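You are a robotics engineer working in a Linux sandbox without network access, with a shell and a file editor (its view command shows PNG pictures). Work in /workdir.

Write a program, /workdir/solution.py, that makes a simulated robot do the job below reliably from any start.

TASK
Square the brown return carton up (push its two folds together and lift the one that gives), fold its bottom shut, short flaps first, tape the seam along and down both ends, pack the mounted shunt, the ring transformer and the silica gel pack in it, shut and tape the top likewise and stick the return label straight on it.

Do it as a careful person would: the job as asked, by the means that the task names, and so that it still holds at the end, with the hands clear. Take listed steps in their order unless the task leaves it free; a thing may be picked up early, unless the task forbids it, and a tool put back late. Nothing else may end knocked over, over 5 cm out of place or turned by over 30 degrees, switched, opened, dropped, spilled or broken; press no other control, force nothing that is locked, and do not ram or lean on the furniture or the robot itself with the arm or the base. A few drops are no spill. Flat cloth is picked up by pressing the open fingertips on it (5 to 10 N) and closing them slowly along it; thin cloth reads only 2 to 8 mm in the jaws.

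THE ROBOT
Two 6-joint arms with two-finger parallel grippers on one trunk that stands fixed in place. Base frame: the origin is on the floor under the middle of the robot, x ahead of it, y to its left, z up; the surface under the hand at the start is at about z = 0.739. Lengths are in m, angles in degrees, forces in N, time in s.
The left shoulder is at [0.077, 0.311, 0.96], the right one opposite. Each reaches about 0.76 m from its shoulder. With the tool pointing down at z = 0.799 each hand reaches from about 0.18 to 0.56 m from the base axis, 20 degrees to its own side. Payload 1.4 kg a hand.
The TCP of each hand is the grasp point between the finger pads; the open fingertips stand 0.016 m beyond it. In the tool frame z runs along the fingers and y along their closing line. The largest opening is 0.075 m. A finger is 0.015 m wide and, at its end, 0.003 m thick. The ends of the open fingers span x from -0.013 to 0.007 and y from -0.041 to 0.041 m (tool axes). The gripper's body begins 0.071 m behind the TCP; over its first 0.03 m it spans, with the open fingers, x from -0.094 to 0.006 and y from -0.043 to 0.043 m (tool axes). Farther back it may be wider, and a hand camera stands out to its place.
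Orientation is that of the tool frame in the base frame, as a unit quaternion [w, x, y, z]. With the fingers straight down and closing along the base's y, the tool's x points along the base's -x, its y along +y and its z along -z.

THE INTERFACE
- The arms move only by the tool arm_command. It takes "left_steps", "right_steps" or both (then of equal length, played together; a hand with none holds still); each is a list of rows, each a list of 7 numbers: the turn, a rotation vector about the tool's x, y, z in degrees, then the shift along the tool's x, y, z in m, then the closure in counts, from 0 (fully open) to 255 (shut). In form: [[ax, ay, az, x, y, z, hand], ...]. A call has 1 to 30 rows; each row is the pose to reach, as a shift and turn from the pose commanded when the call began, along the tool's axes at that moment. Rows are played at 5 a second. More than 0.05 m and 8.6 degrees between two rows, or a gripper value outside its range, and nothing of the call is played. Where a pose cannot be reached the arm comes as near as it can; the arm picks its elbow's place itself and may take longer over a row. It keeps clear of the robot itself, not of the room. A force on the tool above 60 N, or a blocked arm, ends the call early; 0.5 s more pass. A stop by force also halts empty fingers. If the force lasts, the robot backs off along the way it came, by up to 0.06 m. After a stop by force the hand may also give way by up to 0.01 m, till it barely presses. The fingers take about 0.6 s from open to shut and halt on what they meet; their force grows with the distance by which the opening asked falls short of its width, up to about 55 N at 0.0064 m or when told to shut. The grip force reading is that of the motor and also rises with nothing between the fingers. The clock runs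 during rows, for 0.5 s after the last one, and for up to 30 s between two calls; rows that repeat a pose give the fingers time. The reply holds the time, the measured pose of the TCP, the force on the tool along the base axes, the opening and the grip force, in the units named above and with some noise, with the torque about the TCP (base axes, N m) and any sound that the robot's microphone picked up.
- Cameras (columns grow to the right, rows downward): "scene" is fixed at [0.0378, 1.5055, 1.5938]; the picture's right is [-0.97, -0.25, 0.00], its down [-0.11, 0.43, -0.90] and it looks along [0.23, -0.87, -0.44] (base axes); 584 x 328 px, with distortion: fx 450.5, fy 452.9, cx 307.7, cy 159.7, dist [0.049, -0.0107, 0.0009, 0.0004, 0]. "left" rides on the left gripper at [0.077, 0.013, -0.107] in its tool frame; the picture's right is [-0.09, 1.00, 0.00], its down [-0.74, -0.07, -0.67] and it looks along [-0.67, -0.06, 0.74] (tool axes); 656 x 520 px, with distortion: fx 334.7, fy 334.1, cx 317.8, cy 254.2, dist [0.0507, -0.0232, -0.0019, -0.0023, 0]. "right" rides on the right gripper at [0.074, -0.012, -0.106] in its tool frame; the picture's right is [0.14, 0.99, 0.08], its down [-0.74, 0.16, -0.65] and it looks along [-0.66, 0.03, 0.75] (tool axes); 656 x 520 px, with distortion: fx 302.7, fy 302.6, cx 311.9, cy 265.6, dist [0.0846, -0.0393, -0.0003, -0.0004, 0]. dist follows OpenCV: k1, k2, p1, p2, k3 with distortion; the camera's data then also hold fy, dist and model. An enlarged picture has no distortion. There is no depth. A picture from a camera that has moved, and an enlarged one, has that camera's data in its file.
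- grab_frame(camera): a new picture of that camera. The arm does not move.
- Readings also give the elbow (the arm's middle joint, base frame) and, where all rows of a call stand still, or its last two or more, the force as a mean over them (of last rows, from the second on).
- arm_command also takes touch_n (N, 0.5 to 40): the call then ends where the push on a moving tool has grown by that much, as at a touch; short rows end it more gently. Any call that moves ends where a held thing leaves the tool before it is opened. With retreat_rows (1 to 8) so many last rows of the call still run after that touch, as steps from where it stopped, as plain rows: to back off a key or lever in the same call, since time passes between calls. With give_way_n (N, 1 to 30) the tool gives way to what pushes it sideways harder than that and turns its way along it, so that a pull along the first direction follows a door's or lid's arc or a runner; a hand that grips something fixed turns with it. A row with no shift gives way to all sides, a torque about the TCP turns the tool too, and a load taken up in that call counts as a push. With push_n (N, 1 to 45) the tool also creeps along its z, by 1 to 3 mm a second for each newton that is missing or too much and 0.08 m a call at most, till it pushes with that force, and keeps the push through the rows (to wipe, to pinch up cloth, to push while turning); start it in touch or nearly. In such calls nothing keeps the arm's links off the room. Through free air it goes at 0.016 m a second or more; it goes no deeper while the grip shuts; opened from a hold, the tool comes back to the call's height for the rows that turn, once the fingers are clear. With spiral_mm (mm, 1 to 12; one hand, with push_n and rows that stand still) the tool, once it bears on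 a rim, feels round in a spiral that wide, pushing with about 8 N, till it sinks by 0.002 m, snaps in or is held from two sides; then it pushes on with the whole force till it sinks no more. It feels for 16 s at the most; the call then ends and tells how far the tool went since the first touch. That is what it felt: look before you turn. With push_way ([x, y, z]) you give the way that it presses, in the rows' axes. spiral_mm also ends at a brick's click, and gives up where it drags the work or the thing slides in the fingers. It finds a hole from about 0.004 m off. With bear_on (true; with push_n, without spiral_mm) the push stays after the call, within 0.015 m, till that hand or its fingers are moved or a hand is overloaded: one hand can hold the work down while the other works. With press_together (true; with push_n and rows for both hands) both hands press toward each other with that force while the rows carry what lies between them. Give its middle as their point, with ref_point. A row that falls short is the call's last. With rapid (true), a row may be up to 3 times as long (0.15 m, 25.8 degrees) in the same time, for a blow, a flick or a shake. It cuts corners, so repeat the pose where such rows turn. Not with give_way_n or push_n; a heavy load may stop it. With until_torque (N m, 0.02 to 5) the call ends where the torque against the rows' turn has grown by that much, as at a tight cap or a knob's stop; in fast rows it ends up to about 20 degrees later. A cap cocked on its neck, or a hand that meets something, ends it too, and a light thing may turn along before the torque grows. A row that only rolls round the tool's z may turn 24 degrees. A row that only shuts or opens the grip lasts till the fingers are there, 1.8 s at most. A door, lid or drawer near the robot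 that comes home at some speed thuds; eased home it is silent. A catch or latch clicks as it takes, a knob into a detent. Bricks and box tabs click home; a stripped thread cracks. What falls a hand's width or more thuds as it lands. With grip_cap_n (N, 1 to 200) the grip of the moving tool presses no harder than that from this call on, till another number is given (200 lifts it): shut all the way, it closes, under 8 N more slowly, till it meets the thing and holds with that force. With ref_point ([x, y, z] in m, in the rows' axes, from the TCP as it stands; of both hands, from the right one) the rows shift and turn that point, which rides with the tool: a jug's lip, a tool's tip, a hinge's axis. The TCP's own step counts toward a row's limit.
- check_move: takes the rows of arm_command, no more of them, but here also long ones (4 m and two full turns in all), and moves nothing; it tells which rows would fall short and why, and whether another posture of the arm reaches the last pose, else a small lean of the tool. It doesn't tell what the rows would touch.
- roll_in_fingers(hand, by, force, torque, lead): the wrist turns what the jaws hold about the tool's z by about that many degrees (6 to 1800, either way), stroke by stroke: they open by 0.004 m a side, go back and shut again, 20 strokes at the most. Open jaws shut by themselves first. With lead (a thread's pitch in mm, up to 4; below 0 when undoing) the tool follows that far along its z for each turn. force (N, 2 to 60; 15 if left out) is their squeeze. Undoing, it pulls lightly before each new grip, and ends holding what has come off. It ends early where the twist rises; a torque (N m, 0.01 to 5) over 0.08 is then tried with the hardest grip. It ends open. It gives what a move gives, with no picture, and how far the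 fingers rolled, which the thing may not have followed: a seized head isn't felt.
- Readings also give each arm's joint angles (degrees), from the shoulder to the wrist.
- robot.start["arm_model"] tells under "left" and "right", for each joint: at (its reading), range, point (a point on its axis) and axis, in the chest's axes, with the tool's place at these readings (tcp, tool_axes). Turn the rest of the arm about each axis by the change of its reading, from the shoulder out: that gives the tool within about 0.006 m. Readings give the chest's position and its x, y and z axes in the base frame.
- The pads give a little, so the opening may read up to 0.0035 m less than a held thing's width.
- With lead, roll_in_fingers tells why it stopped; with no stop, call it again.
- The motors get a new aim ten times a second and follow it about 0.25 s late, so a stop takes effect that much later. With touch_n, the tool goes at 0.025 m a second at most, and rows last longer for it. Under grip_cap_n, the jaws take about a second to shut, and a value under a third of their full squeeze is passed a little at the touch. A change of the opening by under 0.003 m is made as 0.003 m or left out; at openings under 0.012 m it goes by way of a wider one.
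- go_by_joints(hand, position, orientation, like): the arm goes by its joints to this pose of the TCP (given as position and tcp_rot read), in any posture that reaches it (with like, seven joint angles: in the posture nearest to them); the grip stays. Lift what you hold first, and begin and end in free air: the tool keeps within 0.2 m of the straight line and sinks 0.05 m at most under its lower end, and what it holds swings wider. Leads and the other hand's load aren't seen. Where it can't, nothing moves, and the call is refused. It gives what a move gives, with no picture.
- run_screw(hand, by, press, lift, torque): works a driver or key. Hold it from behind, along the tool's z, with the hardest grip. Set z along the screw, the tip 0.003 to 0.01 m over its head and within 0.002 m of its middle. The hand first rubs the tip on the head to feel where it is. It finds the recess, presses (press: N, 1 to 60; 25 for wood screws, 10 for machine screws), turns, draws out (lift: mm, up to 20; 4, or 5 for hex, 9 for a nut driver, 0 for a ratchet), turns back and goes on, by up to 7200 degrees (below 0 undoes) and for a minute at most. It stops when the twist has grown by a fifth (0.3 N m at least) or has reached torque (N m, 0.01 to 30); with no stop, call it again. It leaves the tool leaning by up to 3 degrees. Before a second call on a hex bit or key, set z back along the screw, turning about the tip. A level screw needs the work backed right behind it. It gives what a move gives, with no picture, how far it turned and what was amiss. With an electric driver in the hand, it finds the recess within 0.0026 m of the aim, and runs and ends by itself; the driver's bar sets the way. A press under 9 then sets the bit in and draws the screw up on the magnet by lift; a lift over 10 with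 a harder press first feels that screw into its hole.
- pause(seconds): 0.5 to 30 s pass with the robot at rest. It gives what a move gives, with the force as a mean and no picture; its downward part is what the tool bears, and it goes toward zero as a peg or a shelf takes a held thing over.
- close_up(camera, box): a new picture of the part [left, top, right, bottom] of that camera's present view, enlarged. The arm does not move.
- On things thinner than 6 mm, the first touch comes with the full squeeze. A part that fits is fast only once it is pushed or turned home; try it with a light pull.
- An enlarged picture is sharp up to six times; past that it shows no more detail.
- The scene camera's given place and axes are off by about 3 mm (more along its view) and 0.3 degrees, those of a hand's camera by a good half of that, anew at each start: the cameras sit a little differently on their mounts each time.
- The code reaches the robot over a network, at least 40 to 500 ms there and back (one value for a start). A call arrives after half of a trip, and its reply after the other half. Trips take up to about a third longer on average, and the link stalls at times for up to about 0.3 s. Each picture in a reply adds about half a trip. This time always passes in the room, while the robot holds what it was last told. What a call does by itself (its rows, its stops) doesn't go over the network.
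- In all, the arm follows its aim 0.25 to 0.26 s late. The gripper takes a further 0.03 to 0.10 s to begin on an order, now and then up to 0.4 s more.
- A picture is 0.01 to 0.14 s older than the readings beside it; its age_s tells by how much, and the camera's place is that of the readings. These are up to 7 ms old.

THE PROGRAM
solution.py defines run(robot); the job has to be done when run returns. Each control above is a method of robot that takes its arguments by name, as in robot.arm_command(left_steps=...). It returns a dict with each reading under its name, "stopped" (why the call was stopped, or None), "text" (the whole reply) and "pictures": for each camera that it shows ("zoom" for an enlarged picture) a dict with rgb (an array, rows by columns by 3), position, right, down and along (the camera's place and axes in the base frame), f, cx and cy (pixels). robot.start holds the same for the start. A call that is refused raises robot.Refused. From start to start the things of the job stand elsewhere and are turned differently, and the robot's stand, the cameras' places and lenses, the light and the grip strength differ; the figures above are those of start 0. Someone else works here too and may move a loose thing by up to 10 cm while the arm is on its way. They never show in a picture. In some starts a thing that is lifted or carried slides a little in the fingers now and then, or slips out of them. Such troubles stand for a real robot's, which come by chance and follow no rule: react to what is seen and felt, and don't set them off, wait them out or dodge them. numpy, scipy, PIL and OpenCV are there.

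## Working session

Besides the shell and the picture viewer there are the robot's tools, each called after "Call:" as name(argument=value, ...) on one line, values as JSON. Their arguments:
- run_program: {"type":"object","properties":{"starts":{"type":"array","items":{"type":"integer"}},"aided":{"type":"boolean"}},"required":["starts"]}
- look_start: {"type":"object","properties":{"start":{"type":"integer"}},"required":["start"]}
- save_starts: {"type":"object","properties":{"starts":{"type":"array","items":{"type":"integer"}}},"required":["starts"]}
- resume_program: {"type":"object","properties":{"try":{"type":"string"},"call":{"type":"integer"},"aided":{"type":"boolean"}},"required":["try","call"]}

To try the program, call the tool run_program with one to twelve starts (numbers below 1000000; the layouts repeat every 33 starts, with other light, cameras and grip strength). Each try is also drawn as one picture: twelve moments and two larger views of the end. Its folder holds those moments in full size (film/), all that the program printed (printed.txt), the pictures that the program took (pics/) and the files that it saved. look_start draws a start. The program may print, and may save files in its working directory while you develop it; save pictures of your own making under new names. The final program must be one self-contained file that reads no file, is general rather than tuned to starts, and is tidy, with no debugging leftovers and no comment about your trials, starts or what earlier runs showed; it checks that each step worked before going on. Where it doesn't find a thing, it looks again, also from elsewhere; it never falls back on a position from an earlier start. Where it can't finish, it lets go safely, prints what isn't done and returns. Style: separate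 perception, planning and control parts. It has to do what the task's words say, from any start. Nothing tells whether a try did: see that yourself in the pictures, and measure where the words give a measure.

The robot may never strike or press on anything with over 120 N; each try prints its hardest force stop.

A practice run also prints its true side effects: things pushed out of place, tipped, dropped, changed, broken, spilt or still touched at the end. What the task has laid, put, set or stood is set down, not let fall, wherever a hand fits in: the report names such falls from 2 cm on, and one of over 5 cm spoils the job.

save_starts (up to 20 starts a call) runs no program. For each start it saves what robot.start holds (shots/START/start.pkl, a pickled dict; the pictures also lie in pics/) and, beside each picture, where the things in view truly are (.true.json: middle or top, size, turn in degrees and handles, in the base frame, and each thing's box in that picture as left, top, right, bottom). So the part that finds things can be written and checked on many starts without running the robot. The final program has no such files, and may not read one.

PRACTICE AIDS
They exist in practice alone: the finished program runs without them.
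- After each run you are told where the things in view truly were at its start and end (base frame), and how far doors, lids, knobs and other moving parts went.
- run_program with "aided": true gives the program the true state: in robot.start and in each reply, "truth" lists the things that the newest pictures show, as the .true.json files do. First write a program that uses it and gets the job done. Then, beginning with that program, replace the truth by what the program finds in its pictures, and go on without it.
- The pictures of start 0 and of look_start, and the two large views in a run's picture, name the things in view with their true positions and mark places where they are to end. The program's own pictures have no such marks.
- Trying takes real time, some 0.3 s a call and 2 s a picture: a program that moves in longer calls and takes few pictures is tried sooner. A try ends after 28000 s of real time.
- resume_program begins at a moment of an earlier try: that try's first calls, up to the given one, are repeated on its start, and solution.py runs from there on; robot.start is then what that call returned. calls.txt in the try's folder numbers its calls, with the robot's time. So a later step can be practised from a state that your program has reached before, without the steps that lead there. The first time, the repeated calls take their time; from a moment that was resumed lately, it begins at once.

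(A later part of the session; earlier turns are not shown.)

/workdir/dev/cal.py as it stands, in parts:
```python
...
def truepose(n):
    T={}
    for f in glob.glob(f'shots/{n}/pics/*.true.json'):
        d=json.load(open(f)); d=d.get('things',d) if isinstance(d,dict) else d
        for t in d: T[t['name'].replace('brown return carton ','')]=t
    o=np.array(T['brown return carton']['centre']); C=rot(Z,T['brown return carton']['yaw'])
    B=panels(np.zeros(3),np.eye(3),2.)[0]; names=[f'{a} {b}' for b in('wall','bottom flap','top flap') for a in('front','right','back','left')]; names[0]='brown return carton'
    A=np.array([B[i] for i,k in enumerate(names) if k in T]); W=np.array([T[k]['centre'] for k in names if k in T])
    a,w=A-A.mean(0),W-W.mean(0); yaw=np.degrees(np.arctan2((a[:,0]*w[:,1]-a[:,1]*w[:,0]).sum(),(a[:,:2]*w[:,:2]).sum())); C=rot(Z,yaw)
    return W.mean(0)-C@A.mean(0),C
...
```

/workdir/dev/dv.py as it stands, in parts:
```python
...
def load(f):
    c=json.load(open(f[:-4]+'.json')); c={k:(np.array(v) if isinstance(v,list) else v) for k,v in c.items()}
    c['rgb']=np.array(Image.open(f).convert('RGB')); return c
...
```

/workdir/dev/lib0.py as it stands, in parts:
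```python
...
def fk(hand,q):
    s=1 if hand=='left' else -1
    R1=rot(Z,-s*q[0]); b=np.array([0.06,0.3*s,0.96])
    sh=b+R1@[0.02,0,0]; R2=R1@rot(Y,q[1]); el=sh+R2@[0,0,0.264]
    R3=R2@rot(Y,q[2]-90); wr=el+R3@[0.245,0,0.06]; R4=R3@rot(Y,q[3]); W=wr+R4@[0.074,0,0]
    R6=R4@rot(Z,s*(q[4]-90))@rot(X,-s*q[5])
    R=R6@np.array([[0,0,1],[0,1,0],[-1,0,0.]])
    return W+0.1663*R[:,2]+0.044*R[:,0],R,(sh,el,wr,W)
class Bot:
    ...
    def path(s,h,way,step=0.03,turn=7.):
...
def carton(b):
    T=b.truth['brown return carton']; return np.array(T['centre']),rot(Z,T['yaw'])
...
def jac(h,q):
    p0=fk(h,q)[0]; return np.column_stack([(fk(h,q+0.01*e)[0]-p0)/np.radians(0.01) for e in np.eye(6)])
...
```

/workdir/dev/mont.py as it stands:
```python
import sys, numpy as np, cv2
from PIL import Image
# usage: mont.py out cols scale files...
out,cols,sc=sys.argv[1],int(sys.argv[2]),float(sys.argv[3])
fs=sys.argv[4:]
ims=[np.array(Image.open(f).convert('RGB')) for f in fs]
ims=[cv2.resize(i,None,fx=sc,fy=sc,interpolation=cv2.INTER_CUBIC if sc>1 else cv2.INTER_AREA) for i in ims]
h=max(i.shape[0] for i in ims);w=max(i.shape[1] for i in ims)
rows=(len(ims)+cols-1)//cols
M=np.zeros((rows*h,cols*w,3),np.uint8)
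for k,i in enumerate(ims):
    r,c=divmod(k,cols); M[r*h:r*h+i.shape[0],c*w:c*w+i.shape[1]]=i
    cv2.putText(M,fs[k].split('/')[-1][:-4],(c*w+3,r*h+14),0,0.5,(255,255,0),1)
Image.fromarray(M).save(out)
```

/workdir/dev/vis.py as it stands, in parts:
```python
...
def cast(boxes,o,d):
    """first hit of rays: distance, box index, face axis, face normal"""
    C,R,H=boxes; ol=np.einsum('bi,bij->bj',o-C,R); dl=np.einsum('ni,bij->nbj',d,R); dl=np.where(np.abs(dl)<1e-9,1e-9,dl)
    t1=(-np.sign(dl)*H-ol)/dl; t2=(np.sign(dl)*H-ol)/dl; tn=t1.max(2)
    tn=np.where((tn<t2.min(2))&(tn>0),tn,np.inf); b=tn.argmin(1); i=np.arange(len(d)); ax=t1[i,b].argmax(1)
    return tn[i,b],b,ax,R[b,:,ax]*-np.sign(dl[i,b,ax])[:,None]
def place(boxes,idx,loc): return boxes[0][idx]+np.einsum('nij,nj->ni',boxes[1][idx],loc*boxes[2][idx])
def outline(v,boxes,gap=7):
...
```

```bash
cd /workdir
mkdir -p src; cat > src/a_geometry.py <<'E'
import itertools
import re

import cv2
import numpy as np
from scipy.optimize import least_squares
from scipy.spatial.transform import Rotation

# ======================================================================== geometry

X, Y, Z = np.eye(3)
HANDS = ('left', 'right')
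OTHER = {'left': 'right', 'right': 'left'}
SIDE = {'left': 1, 'right': -1}


class Failure(Exception):
    """A step that did not work."""


def norm(v):
    return np.linalg.norm(v, axis=-1)


def unit(v):
    v = np.asarray(v, float)
    return v / (norm(v)[..., None] + 1e-12)


def cosd(a):
    return np.cos(np.radians(a))


def sind(a):
    return np.sin(np.radians(a))


def wrap(a, period=360.0):
    return (a + period / 2) % period - period / 2


def heading(v):
    return np.degrees(np.arctan2(v[1], v[0]))


def rot(axis, degrees):
    """Rotation matrices about one axis, for one angle or an array of them."""
    x, y, z = unit(axis)
    k = np.array([[0, -z, y], [z, 0, -x], [-y, x, 0]])
    a = np.radians(degrees)[..., None, None]
    return np.eye(3) + np.sin(a) * k + (1 - np.cos(a)) * (k @ k)


def turn_matrix(degrees):
    return Rotation.from_rotvec(np.radians(degrees)).as_matrix()


def turn_vector(R):
    return np.degrees(Rotation.from_matrix(R).as_rotvec())


def frame(z, x=None, y=None):
    """Axes with the given z and with x (or y) as near as possible to the given one."""
    z = unit(z)
    if x is None:
        x = np.cross(y, z)
    x = unit(x - z * (z @ x))
    return np.column_stack([x, np.cross(z, x), z])


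def corners(low, high):
    return np.array(list(itertools.product(*zip(low, high))), float)


class Pose:
    """A place and three axes."""

    def __init__(self, p, R=np.eye(3)):
        self.p, self.R = np.array(p, float), np.array(R, float)

    def __call__(self, points):
        return self.p + np.asarray(points, float) @ self.R.T

    def __mul__(self, other):
        return Pose(self(other.p), self.R @ other.R)

    def __add__(self, shift):
        return Pose(self.p + shift, self.R)

    def __sub__(self, shift):
        return Pose(self.p - shift, self.R)

    def local(self, points):
        return (np.asarray(points, float) - self.p) @ self.R

    def inverse(self):
        return Pose(-self.p @ self.R, self.R.T)

    def turned(self, R, about):
        return Pose(about + R @ (self.p - about), R @ self.R)

    def towards(self, other, share):
        return Pose(self.p + share * (other.p - self.p), self.R @ turn_matrix(share * turn_vector(self.R.T @ other.R)))

    def angle_to(self, other):
        return norm(turn_vector(self.R.T @ other.R))


class Boxes:
    """Oriented boxes: centres, axes and half sizes."""

    def __init__(self, centres=(), axes=(), halves=()):
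        self.C, self.H = np.reshape(centres, (-1, 3)), np.reshape(halves, (-1, 3))
        self.R = np.reshape(axes, (-1, 3, 3))

    @staticmethod
    def between(low, high):
        return Boxes(np.add(low, high) / 2, np.eye(3), np.subtract(high, low) / 2)

    def __add__(self, other):
        return Boxes(*(np.concatenate(pair) for pair in ((self.C, other.C), (self.R, other.R), (self.H, other.H))))

    def __getitem__(self, index):
        return Boxes(self.C[index], self.R[index], self.H[index])

    def __len__(self):
        return len(self.C)

    def at(self, pose):
        return Boxes(pose(self.C), pose.R @ self.R, self.H)

    def points(self, index, local):
        """Places given by box number and by coordinates from -1 to 1."""
        return self.C[index] + np.einsum('nij,nj->ni', self.R[index], local * self.H[index])

    def corners(self):
        return self.C[:, None] + (corners(-np.ones(3), np.ones(3)) * self.H[:, None]) @ self.R.transpose(0, 2, 1)

    def distance(self, points):
        """Signed distance of points from the nearest box."""
        best = np.full(points.shape[:-1], np.inf)
        for c, R, h in zip(self.C, self.R, self.H):
            d = np.abs((points - c) @ R) - h
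            best = np.minimum(best, norm(np.maximum(d, 0)) + np.minimum(d.max(-1), 0))
        return best

    def cast(self, origin, rays):
        """First hit of each ray: its length, the box, the axis of the face and the face's normal."""
        o = np.einsum('bi,bij->bj', origin - self.C, self.R)
        d = np.einsum('ni,bij->nbj', rays, self.R)
        d = np.where(np.abs(d) < 1e-9, 1e-9, d)
        enter, leave = (-np.sign(d) * self.H - o) / d, (np.sign(d) * self.H - o) / d
        t = enter.max(2)
        t = np.where((t < leave.min(2)) & (t > 0), t, np.inf)
        box, n = t.argmin(1), np.arange(len(rays))
        axis = enter[n, box].argmax(1)
        return t[n, box], box, axis, self.R[box, :, axis] * -np.sign(d[n, box, axis])[:, None]


E
cat > src/b_models.py <<'E'
# ======================================================================== models of the arms and of the carton

JOINT_LOW = np.array([-148, -88, 16, -88, 2, -118.0])
JOINT_HIGH = np.array([173, 118, 175, 88, 178, 118.0])
JOINT_STIFFNESS = np.array([80, 80, 80, 10, 10, 10.0])
UPPER_ARM, FOREARM, WRIST_LINK = 0.264, np.array([0.245, 0, 0.06]), 0.074
WRIST_TO_TCP = np.array([0.044, 0, 0.1663])
FULL_OPENING = 0.075
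TIP = np.array([-0.0015, 0, 0.016])


def arm_base(hand):
    return np.array([0.06, 0.3 * SIDE[hand], 0.96])


def forward(hand, q):
    """TCP, tool axes, and a point and an axis of each joint, for joint angles (..., 6)."""
    s, q = SIDE[hand], np.asarray(q, float)
    R1 = rot(Z, -s * q[..., 0])
    shoulder = arm_base(hand) + 0.02 * R1[..., 0]
    R2 = R1 @ rot(Y, q[..., 1])
    elbow = shoulder + UPPER_ARM * R2[..., 2]
    R3 = R2 @ rot(Y, q[..., 2] - 90)
    wrist = elbow + R3 @ FOREARM
    R4 = R3 @ rot(Y, q[..., 3])
    centre = wrist + WRIST_LINK * R4[..., 0]
    R = R4 @ rot(Z, s * (q[..., 4] - 90)) @ rot(X, -s * q[..., 5]) @ rot(Y, 90.0)
    points = np.stack([shoulder - 0.02 * R1[..., 0], shoulder, elbow, wrist, centre, centre], -2)
    axes = np.stack([-s * R1[..., 2], R1[..., 1], R1[..., 1], R1[..., 1], s * R4[..., 2], -s * R[..., 2]], -2)
    return centre + R @ WRIST_TO_TCP, R, points, axes


def inverse(hand, p, R):
    """Joint angles for tool poses; a pose out of reach gets an elbow angle below its range."""
    s, z = SIDE[hand], R[..., 2]
    w = p - R @ WRIST_TO_TCP - arm_base(hand)
    a = np.arctan2(w[..., 1], w[..., 0])
    out = np.stack([np.cos(a), np.sin(a), 0 * a], -1)
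    across = np.cross(Z, out)
    yaw = np.arcsin(np.clip((z * across).sum(-1), -1, 1))
    pitch = wrap(np.arctan2(-z[..., 2], (z * out).sum(-1)) - 1, 2 * np.pi) + 1
    link = np.cos(pitch)[..., None] * out - np.sin(pitch)[..., None] * Z
    w = w - WRIST_LINK * link
    r, h = (w * out).sum(-1) - 0.02, w[..., 2]
    l1, l2, d = UPPER_ARM, norm(FOREARM), np.hypot(r, h)
    shoulder = np.degrees(np.arctan2(r, h) - np.arccos(np.clip((l1 * l1 + d * d - l2 * l2) / (2 * l1 * d), -1, 1)))
    elbow = 180 - np.degrees(np.arccos(np.clip((l1 * l1 + l2 * l2 - d * d) / (2 * l1 * l2), -1, 1))
                             - np.arctan2(FOREARM[2], FOREARM[0]))
    level = np.cross(across, link)
    roll = np.arctan2((np.cross(level, R[..., 0]) * z).sum(-1), (level * R[..., 0]).sum(-1))
    return np.stack([-s * np.degrees(a), shoulder, elbow - 500 * np.maximum(0, d - l1 - l2),
                     np.degrees(pitch) - shoulder - elbow + 90, 90 + s * np.degrees(yaw), -s * np.degrees(roll)], -1)


def joint_margin(q):
    """Degrees left to the nearest end of a joint's useful range."""
    return np.minimum(q - JOINT_LOW - [0, 0, 12, 0, 6, 0], JOINT_HIGH - [0, 0, 0, 0, 6, 0] - q).min(-1)


class ArmModel:
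    """Where the tool and its camera truly are for given readings.

    The parameters are joint zeros (6), shift (3) and tilt (2) of the arm's base, the wrist's sag (1),
    and shift (3) and turn (3) of the camera on its bracket."""

    SPREAD = np.array([1, 1, 1, 2, 2.5, 3, .007, .005, .005, .25, .25, .35, .002, .002, .003, .2, .2, .2])
    MEAN = 0.4 * np.eye(18)[11]

    def __init__(self, hand, mount):
        self.hand, self.mount, self.x = hand, mount, self.MEAN.copy()

    def _errors(self, q):
        pitch = q[..., 1] + q[..., 2] + q[..., 3] - 90
        return self.x[:6] + (self.x[11] * cosd(pitch) * (0.76 + 0.48 * sind(q[..., 4])))[..., None] * np.eye(6)[3]

    def _base(self):
        base = arm_base(self.hand)
        return Pose(np.zeros(3)).turned(turn_matrix([*self.x[9:11], 0]), base) + self.x[6:9]

    def chain(self, q):
        base = self._base()
        p, R, points, axes = forward(self.hand, q + self._errors(q))
        return base(p), base.R @ R, base(points), axes @ base.R.T

    def tool(self, q):
        return Pose(*self.chain(q)[:2])

    def camera_mount(self):
        return self.mount * Pose(self.x[12:15], turn_matrix(self.x[15:18]))

    def joints(self, poses):
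        """Readings at which the tool truly has these poses."""
        base = self._base()
        q = inverse(self.hand, base.local([t.p for t in poses]), base.R.T @ np.array([t.R for t in poses]))
        return q - self._errors(q)


FINGER_HULL = np.array([[.006, 0, .016], [-.009, 0, .016], [.006, .003, .016], [-.009, .003, .016], [.006, .012, -.02],
                        [-.04, .012, -.02], [-.055, 0, -.035], [.006, .026, -.052], [-.098, .026, -.054],
                        [-.098, 0, -.054], [.006, 0, -.07], [.006, .026, -.07], [-.098, 0, -.07], [-.098, .026, -.07]])
FINGER_BALLS = np.array([[.002, .0015, .013, .003], [-.005, .0015, .013, .003], [.001, .003, .002, .005],
                         [-.015, .003, .002, .005], [-.001, .005, -.014, .007], [-.018, .005, -.014, .007],
                         [-.031, .004, -.016, .006], [-.004, .009, -.035, .011], [-.025, .009, -.035, .011],
                         [-.046, .007, -.037, .009], [-.007, .013, -.058, .014], [-.033, .013, -.058, .014],
                         [-.058, .013, -.058, .014], [-.084, .011, -.062, .013]])
BODY_BALLS = np.array([[x, y, -.079, .014] for x in (-.007, -.032, -.057, -.082) for y in (-.032, 0, .032)]
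                      + [[-.044, 0, -z, .033] for z in (.11, .14, .17)]
                      + [[0, 0, -.135, .011], [.025, 0, -.13, .011], [.05, 0, -.125, .013], [.085, 0, -.12, .026]])


def gripper_hulls(opening):
    """Convex parts of the gripper in the tool frame."""
    fingers = [(FINGER_HULL + Y * opening / 2) * [1, s, 1] for s in (-1, 1)]
    return fingers + [corners([-.098, -.05, -.09], [.008, .05, -.062]), corners([-.08, -.04, -.19], [-.01, .04, -.085])]


def gripper_balls(opening):
    """Balls (x, y, z, radius) that fill the gripper, in the tool frame."""
    fingers = [(FINGER_BALLS + [0, opening / 2, 0, 0]) * [1, s, 1, 1] for s in (-1, 1)]
    return np.vstack(fingers + [BODY_BALLS])


def arm_balls(model, q, tool_balls):
    """Centres and radii of balls that fill the tool and the arm, for joint angles (n, 6)."""
    p, R, points, axes = model.chain(q)
    shoulder, elbow, wrist, centre = (points[:, k] for k in (1, 2, 3, 4))
    up = SIDE[model.hand] * axes[:, 4]
    links = [centre + 0.048 * up, centre, wrist, (wrist + centre) / 2 + 0.03 * up, elbow, (shoulder + elbow) / 2]
    links += [elbow + share * (wrist - elbow) for share in (0.25, 0.5, 0.75)]
    radii = [.04, .037, .042, .035, .05, .045, .05, .045, .042]
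    centres = np.concatenate([p[:, None] + tool_balls[:, :3] @ R.transpose(0, 2, 1), np.stack(links, 1)], 1)
    return centres, np.concatenate([tool_balls[:, 3], radii])


LENGTH, WIDTH, FLAP, CARD = 0.22, 0.15, 0.076, 0.004
HALF_HEIGHT = (0.0556, 0.0517)
FLAP_INSET = (0.002, 0.004)


def carton_panels(opening, flaps=np.zeros(8)):
    """The carton's panels about the middle of its front wall, with y toward the top.

    Walls 0-3 (front, right, back, left), their bottom flaps 4-7 and their top flaps 8-11."""
    parts, hinge = [None] * 12, np.array([-LENGTH / 2, 0, CARD / 2])
    for k, (angle, length) in enumerate(((0, LENGTH), (opening, WIDTH), (180, LENGTH), (180 + opening, WIDTH))):
        R, half = rot(Y, -float(angle)), HALF_HEIGHT[k % 2]
        centre = hinge + R @ [length / 2, 0, -CARD / 2]
        hinge = hinge + length * R[:, 0]
        parts[k] = centre, R, [length / 2, half, CARD / 2]
        for end, s in enumerate((-1, 1)):
            F = R @ rot(X, s * float(flaps[4 * end + k]))
            parts[4 + 4 * end + k] = (centre + s * half * Y + s * FLAP / 2 * F[:, 1], F,
                                      [length / 2 - FLAP_INSET[k % 2], FLAP / 2, CARD / 2])
    return Boxes(*zip(*parts))


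E
cat > src/c_vision.py <<'E'
# ======================================================================== perception: pictures and edge fitting


class View:
    """A picture with its camera. `free` marks the pixels that the robot does not hide."""

    def __init__(self, camera, picture, pose, joints=None):
        self.camera, self.rgb, self.pose, self.joints = camera, picture['rgb'], pose, joints
        self.f = np.array([picture['f'], picture.get('fy', picture['f'])])
        self.c = np.array([picture['cx'], picture['cy']])
        self.dist = np.array(picture.get('dist', np.zeros(5)), float)
        self.free = np.ones(self.rgb.shape[:2], np.uint8)
        log = np.log(cv2.GaussianBlur(self.rgb.astype(np.float32), (0, 0), 0.8) + 6)
        self.colour = np.dstack([log[..., :2].mean(2), log[..., 0] - log[..., 1], log[..., 1] - log[..., 2]])
        self.grey = self.tint = self.card = None

    def _pixels(self, d):
        z = np.maximum(d[..., 2], 1e-3)
        x, y = np.clip(d[..., 0] / z, -3, 3), np.clip(d[..., 1] / z, -3, 3)
        k1, k2, p1, p2, k3 = self.dist
        r2 = np.minimum(x * x + y * y, 2.2)
        k = 1 + r2 * (k1 + r2 * (k2 + r2 * k3))
        return self.c + self.f * np.stack([x * k + 2 * p1 * x * y + p2 * (r2 + 2 * x * x),
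                                           y * k + p1 * (r2 + 2 * y * y) + 2 * p2 * x * y], -1)

    def project(self, points):
        return self._pixels(self.pose.local(points))

    def depth(self, points):
        return self.pose.local(points)[..., 2]

    def rays(self, pixels):
        pixels = np.asarray(pixels, float)
        d = np.concatenate([(pixels - self.c) / self.f, np.ones(pixels.shape[:-1] + (1,))], -1)
        for _ in range(4):
            d[..., :2] += (pixels - self._pixels(d)) / self.f
        return d @ self.pose.R.T

    def on_plane(self, pixels, height):
        d = self.rays(pixels)
        return self.pose.p + d * ((height - self.pose.p[2]) / np.minimum(d[..., 2], -1e-3))[..., None]

    def hide(self, points, grow=4):
        """Mark the convex hull of these points as hidden."""
        points = points[self.depth(points) > 0.01]
        if len(points) > 2:
            hull = cv2.convexHull(self.project(points).astype(np.int32))
            cv2.fillConvexPoly(self.free, hull, 0)
            cv2.polylines(self.free, [hull], True, 0, 2 * grow)

    def hide_balls(self, centres, radii):
        for pixel, depth, radius in zip(self.project(centres), self.depth(centres), radii):
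            if depth > radius:
                cv2.circle(self.free, tuple(int(c) for c in pixel), int(self.f[0] * (radius + 0.008) / depth), 0, -1)

    @staticmethod
    def sample(image, pixels):
        shape = pixels.shape[:-1]
        grid = pixels.reshape(-1, shape[-1], 2).astype(np.float32)
        values = cv2.remap(image, grid[..., 0], grid[..., 1], cv2.INTER_LINEAR, borderMode=cv2.BORDER_CONSTANT)
        return values.reshape(shape + image.shape[2:])

    def sees(self, points):
        return (self.depth(points) > 0.03) & (self.sample(self.free, self.project(points)) > 0)

    def balance(self, grey=None, tint=None):
        """Find the hue of the table and of the card, unless they are given, and how like card each pixel is."""
        colours = self.colour[self.free > 0][::7]
        hues = colours[colours[:, 0] > np.percentile(colours[:, 0], 35), 1:]
        if grey is None:
            counts, a, b = np.histogram2d(*hues.T, bins=40, range=[[-.3, .3]] * 2)
            i, j = np.unravel_index(cv2.GaussianBlur(counts, (0, 0), 1.5).argmax(), counts.shape)
            grey = np.array([a[i], b[j]]) + 0.0075
        if tint is None:
            brown = hues[np.all((hues - grey > [.1, .15]) & (hues - grey < [.3, .45]), 1)] - grey
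            tint = np.median(brown, 0) if len(brown) > 100 else np.array([.19, .29])
        self.grey, self.tint = grey, tint
        hue = self.colour[..., 1:] - grey
        along, off = hue @ tint / (tint @ tint), np.abs(hue @ [tint[1], -tint[0]]) / norm(tint)
        self.card = (ramp(along, .4, .7) * ramp(along, 1.9, 1.6) * ramp(off, .16, .1)).astype(np.float32)


def ramp(value, zero, one):
    return np.clip((value - zero) / (one - zero), 0, 1)


AGAINST_ROOM, AGAINST_CUT, AGAINST_CARD = range(3)


def visible_rims(view, panels, spacing=7):
    """Visible points on the rims of the panels' broad faces.

    Gives each point's panel, its place on that, its pixel, the outward normal and what lies beyond it."""
    index, local, along, inward = [], [], [], []
    for b, (c, R, h) in enumerate(zip(panels.C, panels.R, panels.H)):
        to_camera = view.pose.p - c
        for axis, s in itertools.product((0, 1), (-1, 1)):
            n = int(np.clip(2 * h[axis] * view.f[0] / norm(to_camera) / spacing, 3, 30))
            place = np.zeros((n, 3))
            place[:, axis] = (np.arange(n) + 0.5) / n * 1.9 - 0.95
            place[:, 1 - axis], place[:, 2] = s, np.sign(to_camera @ R[:, 2])
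            index += [b] * n
            local.append(place)
            along += [R[:, axis]] * n
            inward += [-s * R[:, 1 - axis]] * n
    index, local = np.array(index), np.vstack(local)
    points = panels.points(index, local)
    pixels = view.project(points)
    normal = unit(view.project(points + 1e-3 * np.array(along)) - pixels) @ [[0, 1], [-1, 0]]
    normal *= -np.sign(((view.project(points + 1e-3 * np.array(inward)) - pixels) * normal).sum(1))[:, None]
    keep = view.sees(points)
    index, local, pixels, normal, points = (a[keep] for a in (index, local, pixels, normal, points))
    if not keep.any():
        return index, local, pixels, normal, index
    t_in, panel, axis_in, face_in = panels.cast(view.pose.p, view.rays(pixels - 2 * normal))
    t_out, _, axis_out, face_out = panels.cast(view.pose.p, view.rays(pixels + 1.2 * normal))
    flush = (axis_out == 2) & ((face_in * face_out).sum(1) > 0.94) & (np.abs(t_out - view.depth(points)) < 0.008)
    keep = np.isfinite(t_in) & (panel == index) & (axis_in == 2) & ~flush
    beyond = np.where(np.isinf(t_out), AGAINST_ROOM, np.where(axis_out != 2, AGAINST_CUT, AGAINST_CARD))
    return tuple(a[keep] for a in (index, local, pixels, normal, beyond))


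def rim_scores(view, pixels, normal, beyond, reach):
    """How much the picture looks like the expected rim, for each point and each offset along its normal."""
    steps = np.arange(-reach - 3, reach + 4.0)
    sideways = np.array([-2, 0, 2.0])[:, None, None] * (normal @ [[0, 1], [-1, 0]])[:, None, None]
    grid = pixels[:, None, None] + steps[:, None] * normal[:, None, None] + sideways
    colour, card = view.sample(view.colour, grid).mean(1), view.sample(view.card, grid).mean(1)
    free = view.sample(view.free, grid).min(1) > 0
    change = colour[:, 4:-2] - colour[:, 2:-4]
    light, hue = change[..., 0], np.maximum(-change[..., 1] - change[..., 2], 0)
    strength = np.choose(beyond[:, None], [np.hypot(1.5 * hue, 0.5 * light) * (1 - 0.8 * card[:, 6:]),
                                           np.maximum(-light, 0) + 0.7 * hue, 1.5 * np.abs(light)])
    score = np.minimum(card[:, 1:-5], card[:, :-6]) * strength / (strength + 0.12)
    return np.where(free[:, :-6] & free[:, 6:], score, 0.15)


def best_offsets(slopes, scores, start, rng):
    """The step, in spreads, that brings the most points onto their rims: a narrowing random search."""
    size, reach = slopes.shape[1], scores.shape[1] // 2
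    steps, rows = np.arange(-reach, reach + 1.0), np.arange(len(slopes))
    cov = np.linalg.inv(np.eye(size) + slopes.T @ slopes / len(slopes) / (0.5 * reach) ** 2)
    best = mean = np.zeros(size)
    for k in range(14):
        blur = np.exp(-0.5 * ((steps[:, None] - steps) / max(0.8, 0.22 * reach * 0.78 ** k)) ** 2)
        smooth = np.pad(scores ** 2 @ (blur / blur.sum(0) ** 0.7), ((0, 0), (1, 1)))
        tries = np.vstack([best, mean, rng.multivariate_normal(mean, cov, 400, method='cholesky')])
        offsets = np.clip(np.rint(tries @ slopes.T + reach + 1), 0, 2 * reach + 2).astype(int)
        top = tries[np.argsort(0.5 * ((tries + start) ** 2).sum(1) - smooth[rows, offsets].sum(1))[:40]]
        best, mean, cov = top[0], top[:20].mean(0), 0.6 * np.cov(top.T).reshape(size, size) + 0.35 * cov
    return best


class Fit:
    """Parameters that bring a model's rims onto the edges in some pictures.

    model(x) gives the panels for each view. `share` is the part of the `count` rim points that found an edge."""

    def __init__(self, views, model, spread, reaches=(30, 10, 4), seed=0):
        spread, rng = np.asarray(spread, float), np.random.default_rng(seed)
        size = len(spread)
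        self.x, self.cov, self.share, self.count = np.zeros(size), np.diag(spread ** 2), 0.0, 0
        for stage, reach in enumerate(reaches + (3,)):
            panels, nudged = model(self.x), [model(self.x + 0.01 * spread * e) for e in np.eye(size)]
            slopes, scores = [], []
            for k, view in enumerate(views):
                index, local, pixels, normal, beyond = visible_rims(view, panels[k])
                if len(index):
                    moved = np.array([view.project(m[k].points(index, local)) for m in nudged])
                    slopes.append(100 * ((moved - pixels) * normal).sum(2).T)
                    scores.append(rim_scores(view, pixels, normal, beyond, reach))
            if not slopes:
                self.share, self.count = 0.0, 0
                return
            slopes, scores, start = np.vstack(slopes), np.vstack(scores), self.x / spread
            step = best_offsets(slopes, scores, start, rng) if stage < len(reaches) else np.zeros(size)
            steps = np.arange(-reach, reach + 1.0)
            for _ in range(5):
                near = scores ** 3 * np.exp(-0.5 * ((steps - (slopes @ step)[:, None]) / 1.5) ** 2)
                total = near.sum(1)
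                target, weight = near @ steps / (total + 1e-9), 0.5 * total / (total + 0.1)
                information = slopes.T @ (slopes * weight[:, None]) + np.eye(size)
                step = np.linalg.solve(information, slopes.T @ (weight * target) - start)
            self.x = self.x + step * spread
            self.cov = np.linalg.inv(information) * np.outer(spread, spread)
            self.share, self.count = float((weight > 0.25).mean()), len(slopes)


def nudge(x, about):
    """The motion by x[:3] with a turn of x[3:6] degrees about a point."""
    return Pose(np.zeros(3)).turned(turn_matrix(x[3:6]), about) + x[:3]


class Calibration:
    """The errors of both arms and of the scene camera, found from pictures of the flat carton."""

    SCENE_SPREAD = np.array([.003, .003, .006, .3, .3, .3])
    JITTER = np.diag(np.array([.001] * 3 + [.17] * 3) ** 2)

    def __init__(self, start):
        self.arms = {h: ArmModel(h, read_pose(start, h).inverse() * camera_pose(start['pictures'][h])) for h in HANDS}
        self.scene_given, self.scene_error = camera_pose(start['pictures']['scene']), np.zeros(6)
        self.sightings = []

    def camera(self, name, joints=None):
        if name == 'scene':
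            return self.scene_given * Pose(self.scene_error[:3], turn_matrix(self.scene_error[3:]))
        return self.arms[name].tool(joints) * self.arms[name].camera_mount()

    def sight(self, view, carton, spread, reaches):
        """Measure where the camera is against the flat carton. Tells whether that worked."""
        flat = carton_panels(2).at(carton)
        fits = [Fit([view], lambda x: [flat.at(nudge(x, view.pose.p))], spread, reaches, seed) for seed in range(2)]
        fit = max(fits, key=lambda f: f.share * f.count)
        if fit.share < 0.7 or fit.count < 40:
            return False
        seen = nudge(fit.x, view.pose.p) * carton
        weight = np.linalg.cholesky(np.linalg.inv(2 * fit.cov + self.JITTER)).T @ np.kron(np.eye(2), seen.R)
        self.sightings.append((view.camera, view.joints, seen.inverse() * view.pose, weight))
        return True

    def solve(self, carton):
        """Fit all errors and the carton's place. Gives that place and the misfit of each sighting."""
        spread = np.concatenate([ArmModel.SPREAD, ArmModel.SPREAD, self.SCENE_SPREAD, [.1, .1, .02, 20]])
        mean = np.concatenate([ArmModel.MEAN, ArmModel.MEAN, np.zeros(10)])

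        def unpack(z):
            x = mean + z * spread
            self.arms['left'].x, self.arms['right'].x, self.scene_error = x[:18], x[18:36], x[36:42]
            return Pose(carton.p + x[42:45], rot(Z, x[45]) @ carton.R)

        def misfits(z):
            to_carton, rows = unpack(z).inverse(), []
            for name, joints, seen, weight in self.sightings:
                expected = to_carton * self.camera(name, joints)
                rows.append(weight @ np.concatenate([expected.p - seen.p, turn_vector(expected.R @ seen.R.T)]))
            return np.array(rows)

        z = least_squares(lambda z: np.concatenate([misfits(z).ravel(), z]), np.zeros(len(spread)), max_nfev=4).x
        misfit = norm(misfits(z))
        return unpack(z), misfit


def read_pose(reply, hand):
    w, x, y, z = reply[hand + '_tcp_rot']
    return Pose(reply[hand + '_position'], Rotation.from_quat([x, y, z, w]).as_matrix())


def camera_pose(picture):
    axes = np.column_stack([picture['right'], picture['down'], picture['along']])
    return Pose(picture['position'], Rotation.from_matrix(axes).as_matrix())


E
cat > src/e_planning.py <<'E'
# ======================================================================== planning: clearance and ways

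ROBOT_BODY = Boxes.between([-.2, -.42, .8], [.11, .42, .93]) + Boxes.between([-.2, -.08, 0], [.06, .08, 1.7])


class Space:
    """What one arm, with what it holds, has to keep clear of."""

    def __init__(self, model, tool_balls, obstacles, other_balls):
        self.model, self.tool_balls = model, tool_balls
        self.obstacles, self.other_balls = obstacles + ROBOT_BODY, other_balls

    def clearance(self, q):
        centres, radii = arm_balls(self.model, np.atleast_2d(q), self.tool_balls)
        gap = (self.obstacles.distance(centres) - radii).min(1)
        if self.other_balls is not None:
            others, other_radii = self.other_balls
            square = (centres ** 2).sum(2)[..., None] + (others ** 2).sum(1) - 2 * centres @ others.T
            gap = np.minimum(gap, (np.sqrt(np.maximum(square, 0)) - radii[:, None] - other_radii).min((1, 2)) - 0.01)
        return gap

    def find_way(self, start, goal, margin=0.025):
        """Joint angles along a free way: straight if that is free, else by two growing trees."""
        ends = np.array([start, goal])
        end_gaps = np.minimum(self.clearance(ends) - 0.003, margin)

        def free(a, b):
            q = np.linspace(a, b, int(np.abs(b - a).max() / 2.5) + 2)
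            from_ends = np.abs(q[:, None] - ends).max(2)
            return np.all(self.clearance(q) >= np.minimum((end_gaps + 0.0012 * np.maximum(from_ends - 2, 0)).min(1), margin))

        if free(start, goal):
            return [start, goal]
        rng = np.random.default_rng(0)
        low = np.maximum(ends.min(0) - [30, 50, 50, 50, 40, 40], JOINT_LOW + [3, 3, 15, 3, 12, 3])
        high = np.minimum(ends.max(0) + [30, 20, 30, 50, 40, 40], JOINT_HIGH - [3, 3, 20, 3, 12, 3])
        trees = [[[start]], [[goal]]]
        for k in range(1500):
            grown, other = trees[k % 2], trees[1 - k % 2]
            target = rng.uniform(low, high)
            branch = min(grown, key=lambda b: norm(b[-1] - target))
            node = branch[-1] + (target - branch[-1]) * min(1, rng.uniform(10, 60) / norm(target - branch[-1]))
            if not free(branch[-1], node):
                continue
            grown.append(branch + [node])
            meeting = min(other, key=lambda b: norm(b[-1] - node))
            if free(node, meeting[-1]):
                way = grown[-1] + meeting[::-1]
                return shorten(way if k % 2 == 0 else way[::-1], free, rng)
        raise Failure('no free way for the %s arm' % self.model.hand)


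def shorten(way, free, rng):
    for _ in range(30):
        if len(way) < 3:
            break
        i, j = sorted(rng.choice(len(way) - 1, 2, replace=False))
        a, b = (way[k] + rng.choice([rng.uniform(), end]) * (way[k + 1] - way[k]) for k, end in ((i, 0), (j, 1)))
        if free(a, b):
            way = way[:i + 1] + [a, b] + way[j + 1:]
            way = [q for k, q in enumerate(way) if k == 0 or norm(q - way[k - 1]) > 1e-6]
    return way


E
cat > src/f_control.py <<'E'
# ======================================================================== control: soft arms in true coordinates

FRICTION_BAND = np.array([.32, 1.1, .72, .85, .72, .72])
JOINT_BIAS = np.array([0, .12, .12, .05, 0, 0])
OPEN, SHUT = 0, 255


def closure(opening):
    return int(np.clip(round(255 * (1 - opening / FULL_OPENING)), 0, 255))


class Step:
    """A tool pose to reach, with the closure and the force that the tool is to exert there (None: as before)."""

    def __init__(self, pose, grip=None, force=None):
        self.pose, self.grip, self.force = pose, grip, force


class Arm:
    """One arm's state: its readings, the pose it was told, and the true pose and force that this aims at."""

    def __init__(self, hand, model, reply):
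        self.hand, self.model = hand, model
        self.read(reply)
        self.told, self.aim, self.grip = read_pose(reply, hand), self.q, closure(self.opening)
        self.force, self.spring, self.band = np.zeros(3), np.zeros(6), FRICTION_BAND.copy()
        self.bearing, self.load_balls = False, np.zeros((0, 4))

    def read(self, reply):
        pose = read_pose(reply, self.hand)
        self.q = inverse(self.hand, pose.p, pose.R)
        self.opening, self.felt = reply[self.hand + '_grip_width'], np.array(reply[self.hand + '_force'])

    @property
    def pose(self):
        return self.model.tool(self.q)

    @property
    def goal(self):
        return self.model.tool(self.aim)

    def told_joints(self):
        return inverse(self.hand, self.told.p, self.told.R)

    def tool_balls(self):
        return np.vstack([gripper_balls(self.opening), self.load_balls])

    def balls(self):
        centres, radii = arm_balls(self.model, self.q[None], self.tool_balls())
        return centres[0], radii

    def joint_torques(self, q, force):
        p, _, points, axes = self.model.chain(q)
        return (np.cross(p[..., None, :] - points, force[..., None, :]) * axes).sum(-1)

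    def exerted(self):
        """The force that the joints' springs put on the tool, friction included."""
        per_newton = self.joint_torques(np.tile(self.q, (3, 1)), np.eye(3)).T
        torque = np.radians(self.told_joints() - self.q + JOINT_BIAS) * JOINT_STIFFNESS
        scale = 1 / (self.band * JOINT_STIFFNESS)
        return np.linalg.lstsq(per_newton * scale[:, None], torque * scale, rcond=None)[0]

    def sample(self, steps, counts):
        """Joint angles, closures and forces of the rows that lead through these steps."""
        poses, grips, forces, pose, grip, force = [], [], [], self.goal, self.grip, self.force
        for step, count in zip(steps, counts):
            grip = grip if step.grip is None else step.grip
            new_force = force if step.force is None else np.asarray(step.force, float)
            for share in np.arange(1, count + 1) / count:
                poses.append(pose.towards(step.pose, share))
                grips.append(grip)
                forces.append(force + share * (new_force - force))
            pose, force = step.pose, new_force
        q = self.model.joints(poses)
        if np.any((q < JOINT_LOW) | (q > JOINT_HIGH)):
            raise Failure('a pose is out of the %s arm\'s reach' % self.hand)
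        return q, grips, np.array(forces)

    def lead(self, q, forces):
        """Joint angles to ask for, so that the arm gets to q against its friction and exerts these forces."""
        springs = np.degrees(self.joint_torques(q, forces) / JOINT_STIFFNESS)
        at = self.aim if self.bearing else self.q
        slack = np.clip(self.told_joints() - self.spring - at + JOINT_BIAS, -self.band, self.band)
        asked = []
        for target in q:
            moves = np.abs(target - at) > 0.12
            slack = np.where(moves, self.band * np.sign(target - at), 0.75 * slack)
            at = np.where(moves, target, at)
            asked.append(at + slack - JOINT_BIAS)
        return np.clip(asked + springs, JOINT_LOW + 0.3, JOINT_HIGH - 0.3), springs


class Control:
    """Moves the arms and takes pictures."""

    def __init__(self, robot):
        self.robot, self.calibration = robot, Calibration(robot.start)
        self.arms = {h: Arm(h, self.calibration.arms[h], robot.start) for h in HANDS}
        self.hues = {}

    def __getitem__(self, hand):
        return self.arms[hand]

    def _take(self, reply):
        for arm in self.arms.values():
            arm.read(reply)
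        return reply

    def _rows(self, asked, grips):
        """Tool poses for these joint angles, with more rows put in where a step would be too long."""
        rows, last = {h: [] for h in asked}, {h: self[h].told for h in asked}
        poses = {h: [Pose(p, R) for p, R in zip(*forward(h, q)[:2])] for h, q in asked.items()}
        for k in range(len(next(iter(asked.values())))):
            parts = 1 + int(max(max(norm(poses[h][k].p - last[h].p) / 0.048, last[h].angle_to(poses[h][k]) / 8.3)
                                for h in asked))
            for h in asked:
                rows[h] += [(last[h].towards(poses[h][k], (j + 1) / parts), grips[h][k], k) for j in range(parts)]
                last[h] = poses[h][k]
        return rows

    def _play(self, plans, hold=1, **options):
        """Play rows of (joint angles, closures, forces) for one or both hands. Tells whether they ran to the end."""
        asked, springs, grips = {}, {}, {}
        for h, (q, grip, force) in plans.items():
            asked[h], springs[h] = self[h].lead(q, force)
            grips[h] = grip
        rows = {h: r + r[-1:] * hold for h, r in self._rows(asked, grips).items()}
        for first in range(0, len(next(iter(rows.values()))), 30):
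            part = {h: r[first:first + 30] for h, r in rows.items()}
            steps = {h + '_steps': [[*map(float, turn_vector(self[h].told.R.T @ pose.R)),
                                     *map(float, self[h].told.local(pose.p)), int(grip)] for pose, grip, _ in r]
                     for h, r in part.items()}
            reply = self._take(self.robot.arm_command(**steps, **options))
            for h, r in part.items():
                arm = self[h]
                pose, arm.grip, k = self._stop_place(arm, r, reply) if reply['stopped'] else r[-1]
                arm.told, arm.aim, arm.force, arm.spring = pose, plans[h][0][k], plans[h][2][k], springs[h][k]
                if reply['stopped']:
                    arm.aim, arm.force, arm.spring = arm.q, np.zeros(3), np.zeros(6)
            if reply['stopped']:
                return False
        return True

    @staticmethod
    def _stop_place(arm, rows, reply):
        """After a stop the robot keeps the point of the rows' line that is nearest to where the tool is."""
        found = re.search(r'row (\d+)', reply['stopped'])
        played = rows[:int(found.group(1))] if found else rows
        at, options = read_pose(reply, arm.hand).p, []
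        for before, (pose, grip, k) in zip([arm.told] + [row[0] for row in played], played):
            line = pose.p - before.p
            share = np.clip((at - before.p) @ line / (line @ line + 1e-12), 0, 1)
            options.append((before.towards(pose, share), grip, k))
        return min(options[::-1], key=lambda option: norm(option[0].p - at))

    def move(self, ways, pace=0.015, hold=1, **options):
        """Move in straight lines, `pace` metres a row. `ways` gives each hand equally many poses or steps."""
        ways = {h: [s if isinstance(s, Step) else Step(s) for s in way] for h, way in ways.items()}
        counts = []
        for h, way in ways.items():
            poses = [self[h].goal] + [s.pose for s in way]
            forces = list(itertools.accumulate([s.force for s in way], lambda a, b: a if b is None else b,
                                               initial=self[h].force))
            counts.append([max(norm(b.p - a.p) / pace, a.angle_to(b) / min(6, 300 * pace), norm(np.subtract(g, f)) / 2, 1)
                           for a, b, f, g in zip(poses, poses[1:], forces, forces[1:])])
        counts = np.ceil(np.max(counts, 0) - 1e-6).astype(int)
        return self._play({h: self[h].sample(way, counts) for h, way in ways.items()}, hold, **options)

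    def go(self, hand, *way, **options):
        return self.move({hand: way}, **options)

    def settle(self, hand, pose=None, within=0.0015, tries=3):
        """Go to a pose in free air and correct what is left."""
        pose = pose or self[hand].goal
        for _ in range(tries):
            if norm(self[hand].pose.p - pose.p) < within and norm(self[hand].goal.p - pose.p) < within:
                break
            self.go(hand, pose, pace=0.006)

    def follow(self, hand, way):
        """Go along a way given by joint angles."""
        rows = []
        for a, b in zip(way, way[1:]):
            line = forward(hand, np.linspace(a, b, 9))
            length = norm(np.diff(line[0], axis=0)).sum()
            count = int(max(length / 0.036, norm(b - a) / 7.5)) + 1
            rows += list(np.linspace(a, b, count + 1)[1:])
        before = rows[-2] if len(rows) > 1 else way[0]
        rows[-1:] = [before + share * (rows[-1] - before) for share in (0.55, 0.87, 1)]
        arm = self[hand]
        arm.bearing = False
        if not self._play({hand: (np.array(rows), [arm.grip] * len(rows), np.tile(arm.force, (len(rows), 1)))}):
            raise Failure('the %s arm met something on its way' % hand)

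    def grip(self, hand, value, **options):
        arm = self[hand]
        arm.grip = value
        self._take(self.robot.arm_command(**{hand + '_steps': [[0.0] * 6 + [int(value)]] * 3}, **options))
        return arm.opening

    def pause(self, seconds=0.5):
        self._take(self.robot.pause(seconds=seconds))

    def look(self, camera, box=None):
        """A new picture, or an enlarged part of one, with the robot's own parts marked as hidden."""
        if box is None:
            picture = self.robot.grab_frame(camera=camera)['pictures'][camera]
        else:
            picture = self.robot.close_up(camera=camera, box=[int(c) for c in box])['pictures']['zoom']
        return self.view(camera, picture, box is not None)

    def view(self, camera, picture, enlarged=False):
        joints, given = None, camera_pose(picture)
        if camera == 'scene':
            pose = self.calibration.camera(camera) * self.calibration.scene_given.inverse() * given
        else:
            arm = self[camera]
            tool = read_pose_of(arm) if enlarged else given * arm.model.mount.inverse()
            joints = inverse(camera, tool.p, tool.R)
            pose = self.calibration.camera(camera, joints) * (tool * arm.model.mount).inverse() * given
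        view = View(camera, picture, pose, joints)
        for hand, arm in self.arms.items():
            if hand == camera:
                for hull in gripper_hulls(arm.opening):
                    view.hide(arm.model.tool(joints)(hull))
            else:
                view.hide_balls(*arm.balls())
        view.balance(*self.hues.get(camera, ()))
        return view


def read_pose_of(arm):
    return Pose(*forward(arm.hand, arm.q)[:2])


E
cat > dev/build.sh <<'E'
#!/bin/bash
cd /workdir; cat src/*.py > solution.py; for f in "$@"; do cat $f >> solution.py; done; python3 -m py_compile solution.py && echo built
E
chmod +x dev/build.sh; dev/build.sh; python3 - <<'E'
import sys; sys.path.insert(0,'/workdir/dev'); sys.path.insert(0,'/workdir')
import lib0, solution as S, numpy as np
rng=np.random.default_rng(0)
for h in('left','right'):
    q=rng.uniform([-60,-20,40,-60,20,-100],[60,60,140,80,160,100],(200,6)); p,R,_,ax=S.forward(h,q)
    print(max(np.abs(lib0.fk(h,a)[0]-b).max() for a,b in zip(q,p)), np.percentile(np.abs(S.inverse(h,p,R)-q).max(1),[50,90,100]))
    pts=S.forward(h,q[0]); J=np.cross(pts[3],pts[0]-pts[2]).T; print(np.abs(J-lib0.jac(h,q[0])).max())
E
```

```text
built
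1.167177465788427e-12 [  0.   0. 180.]
6.094846367771245e-05
1.0853262732979374e-12 [0. 0. 0.]
4.319196534760539e-05
```

```bash
cd /workdir; python3 - <<'E'
import pickle
for i,l in enumerate(pickle.load(open('runs/016_start9/log.pkl','rb'))):
    if l['stopped']: h=l['hand']; print(i,h,l['stopped'],l[h+'_position'],l['q'],l[h+'_joint angles'], l[h+'_force'])
E
python3 dev/mont.py dev/m.png 4 0.8 $(for n in 1 3 5 8 10 12 13 14 15 18 19 20 21 22 24 26; do echo shots/$n/pics/000_scene.png; done)
```

```text
(no output)
```

View /workdir/dev/m.png

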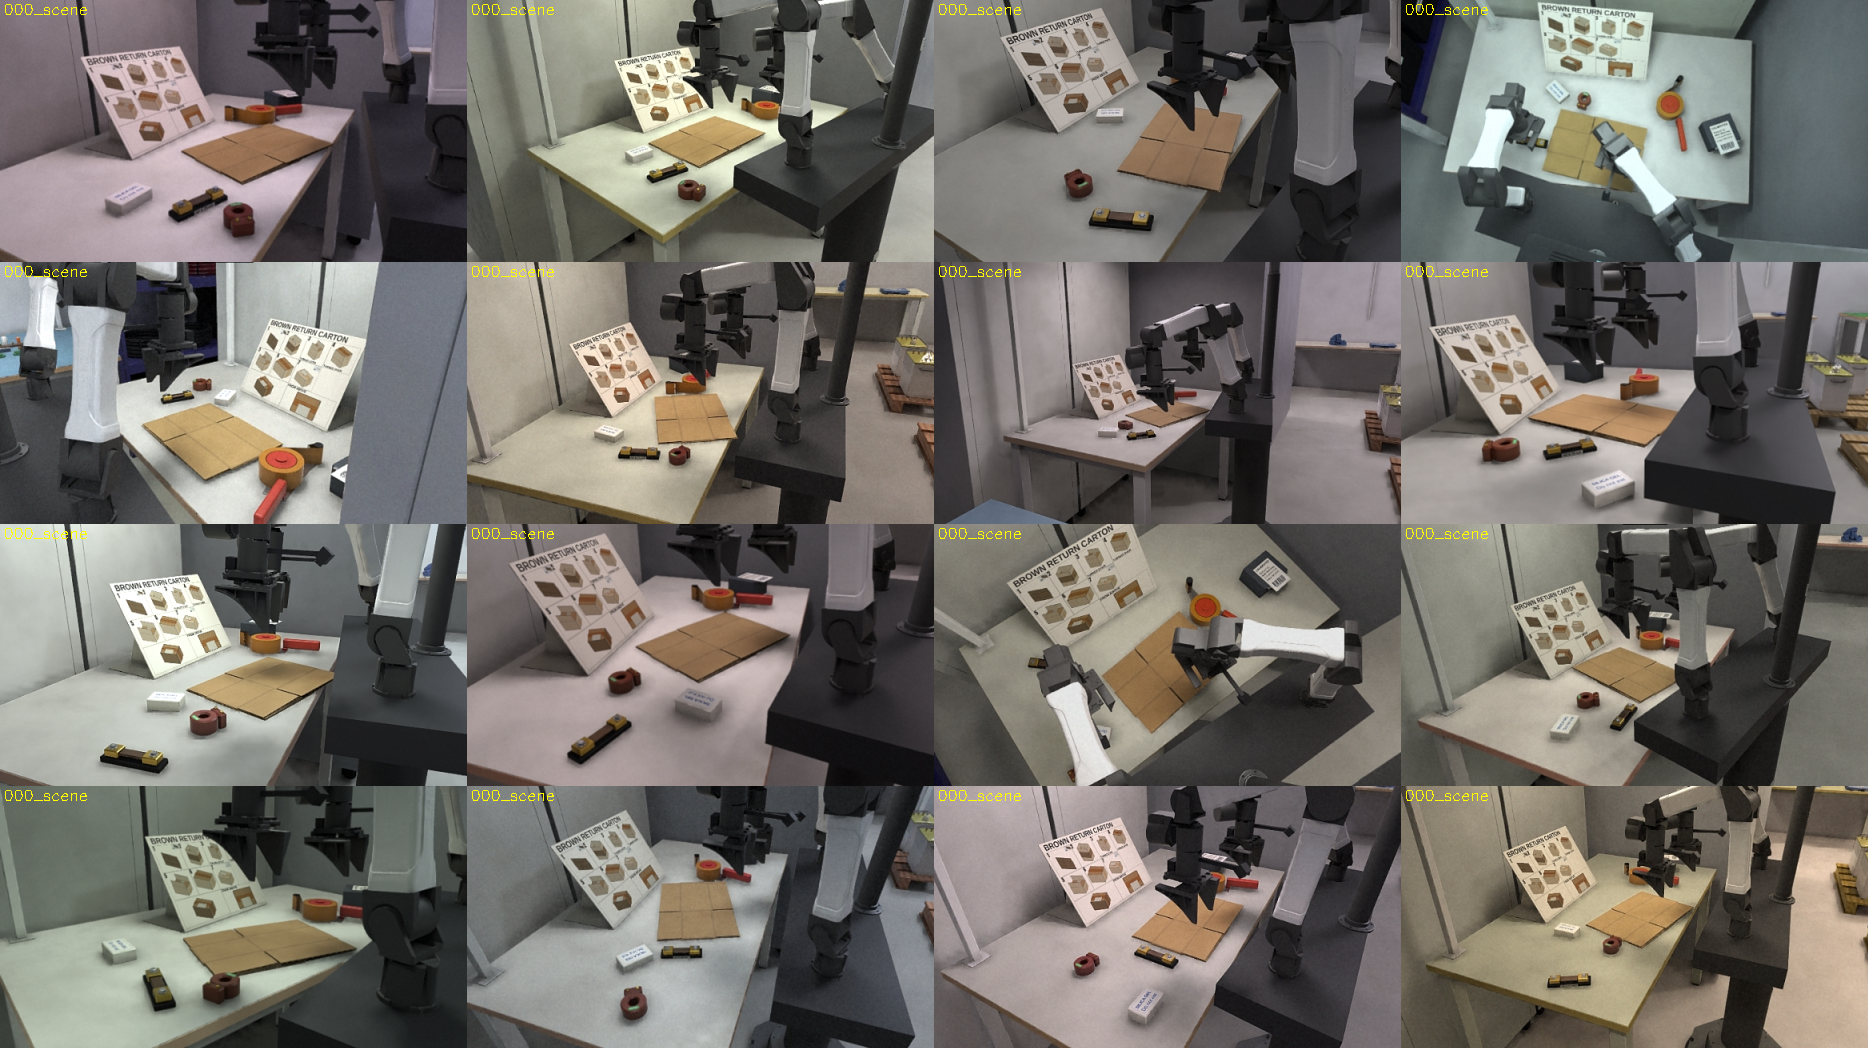

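```bash
cd /workdir; cat > dev/d.py <<'E'
import sys,glob,json,pickle,time
from PIL import Image
exec(''.join(open(f).read() for f in sorted(glob.glob('/workdir/src/*.py'))))
np.set_printoptions(precision=4,suppress=True,linewidth=170)
def load(f):
    c=json.load(open(f[:-4]+'.json')); c['rgb']=np.array(Image.open(f).convert('RGB')); return c
def view(f):
    c=load(f); return View('scene',c,camera_pose(c))
def save(im,f='/workdir/dev/m.png'): Image.fromarray(im).save(f)
def truth(n):
    T={}
    for f in glob.glob(f'/workdir/shots/{n}/pics/*.true.json'):
        d=json.load(open(f)); d=d.get('things',d) if isinstance(d,dict) else d
        for t in d: T[t['name'].replace('brown return carton ','')]=t
    return T
def mont(ims,cols,sc=1):
    ims=[cv2.resize(i,None,fx=sc,fy=sc,interpolation=cv2.INTER_AREA if sc<1 else cv2.INTER_CUBIC) for i in ims]
    h=max(i.shape[0] for i in ims);w=max(i.shape[1] for i in ims); M=np.zeros((-(-len(ims)//cols)*h,cols*w,3),np.uint8)
    for k,i in enumerate(ims): r,c=divmod(k,cols); M[r*h:r*h+i.shape[0],c*w:c*w+i.shape[1]]=i
    save(M)
E
python3 - <<'E'
exec(open('/workdir/dev/d.py').read())
def bp(n,pts,z,k):
    v=view(f'shots/{n}/pics/000_scene.png'); uv=(np.array(pts)-[467*(k%4),262*(k//4)])/.8; print(n,np.round(v.on_plane(uv,z),3)[:,:2].tolist())
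for z in(.893,):
  bp(8,[(1476,207),(1731,243)],z,3); bp(20,[(1118,515),(1343,388),(1373,420)],z,10); bp(14,[(1645,457),(1835,492)],z,7); bp(3,[(734,170),(812,205)],z,1); bp(26,[(1694,942),(1787,965)],z,15)
print('table corners'); bp(8,[(1752,40),(1749,203),(1455,173),(1490,30)],.74,3); bp(20,[(1340,348),(1240,265)],.74,10); bp(3,[(848,108),(664,235),(530,151)],.74,1); bp(1,[(350,110)],.74,0); bp(19,[(809,66+524-0)],.74,9)
E
```

```text
8 [[0.001, 0.444], [0.162, -0.416]]
20 [[5.034, -3.856], [220.728, -628.894], [176.613, -640.896]]
14 [[0.146, 0.496], [-0.062, 0.503]]
3 [[0.105, 0.494], [-0.092, 0.485]]
26 [[0.16, 0.456], [-0.071, 0.469]]
table corners
8 [[1.022, -0.337], [0.336, -0.488], [0.084, 0.64], [0.707, 0.765]]
20 [[311.168, -836.071], [488.423, -770.165]]
3 [[0.326, -0.558], [0.187, 0.642], [0.874, 0.719]]
1 [[0.19, -0.611]]
19 [[0.436, -0.518]]
```

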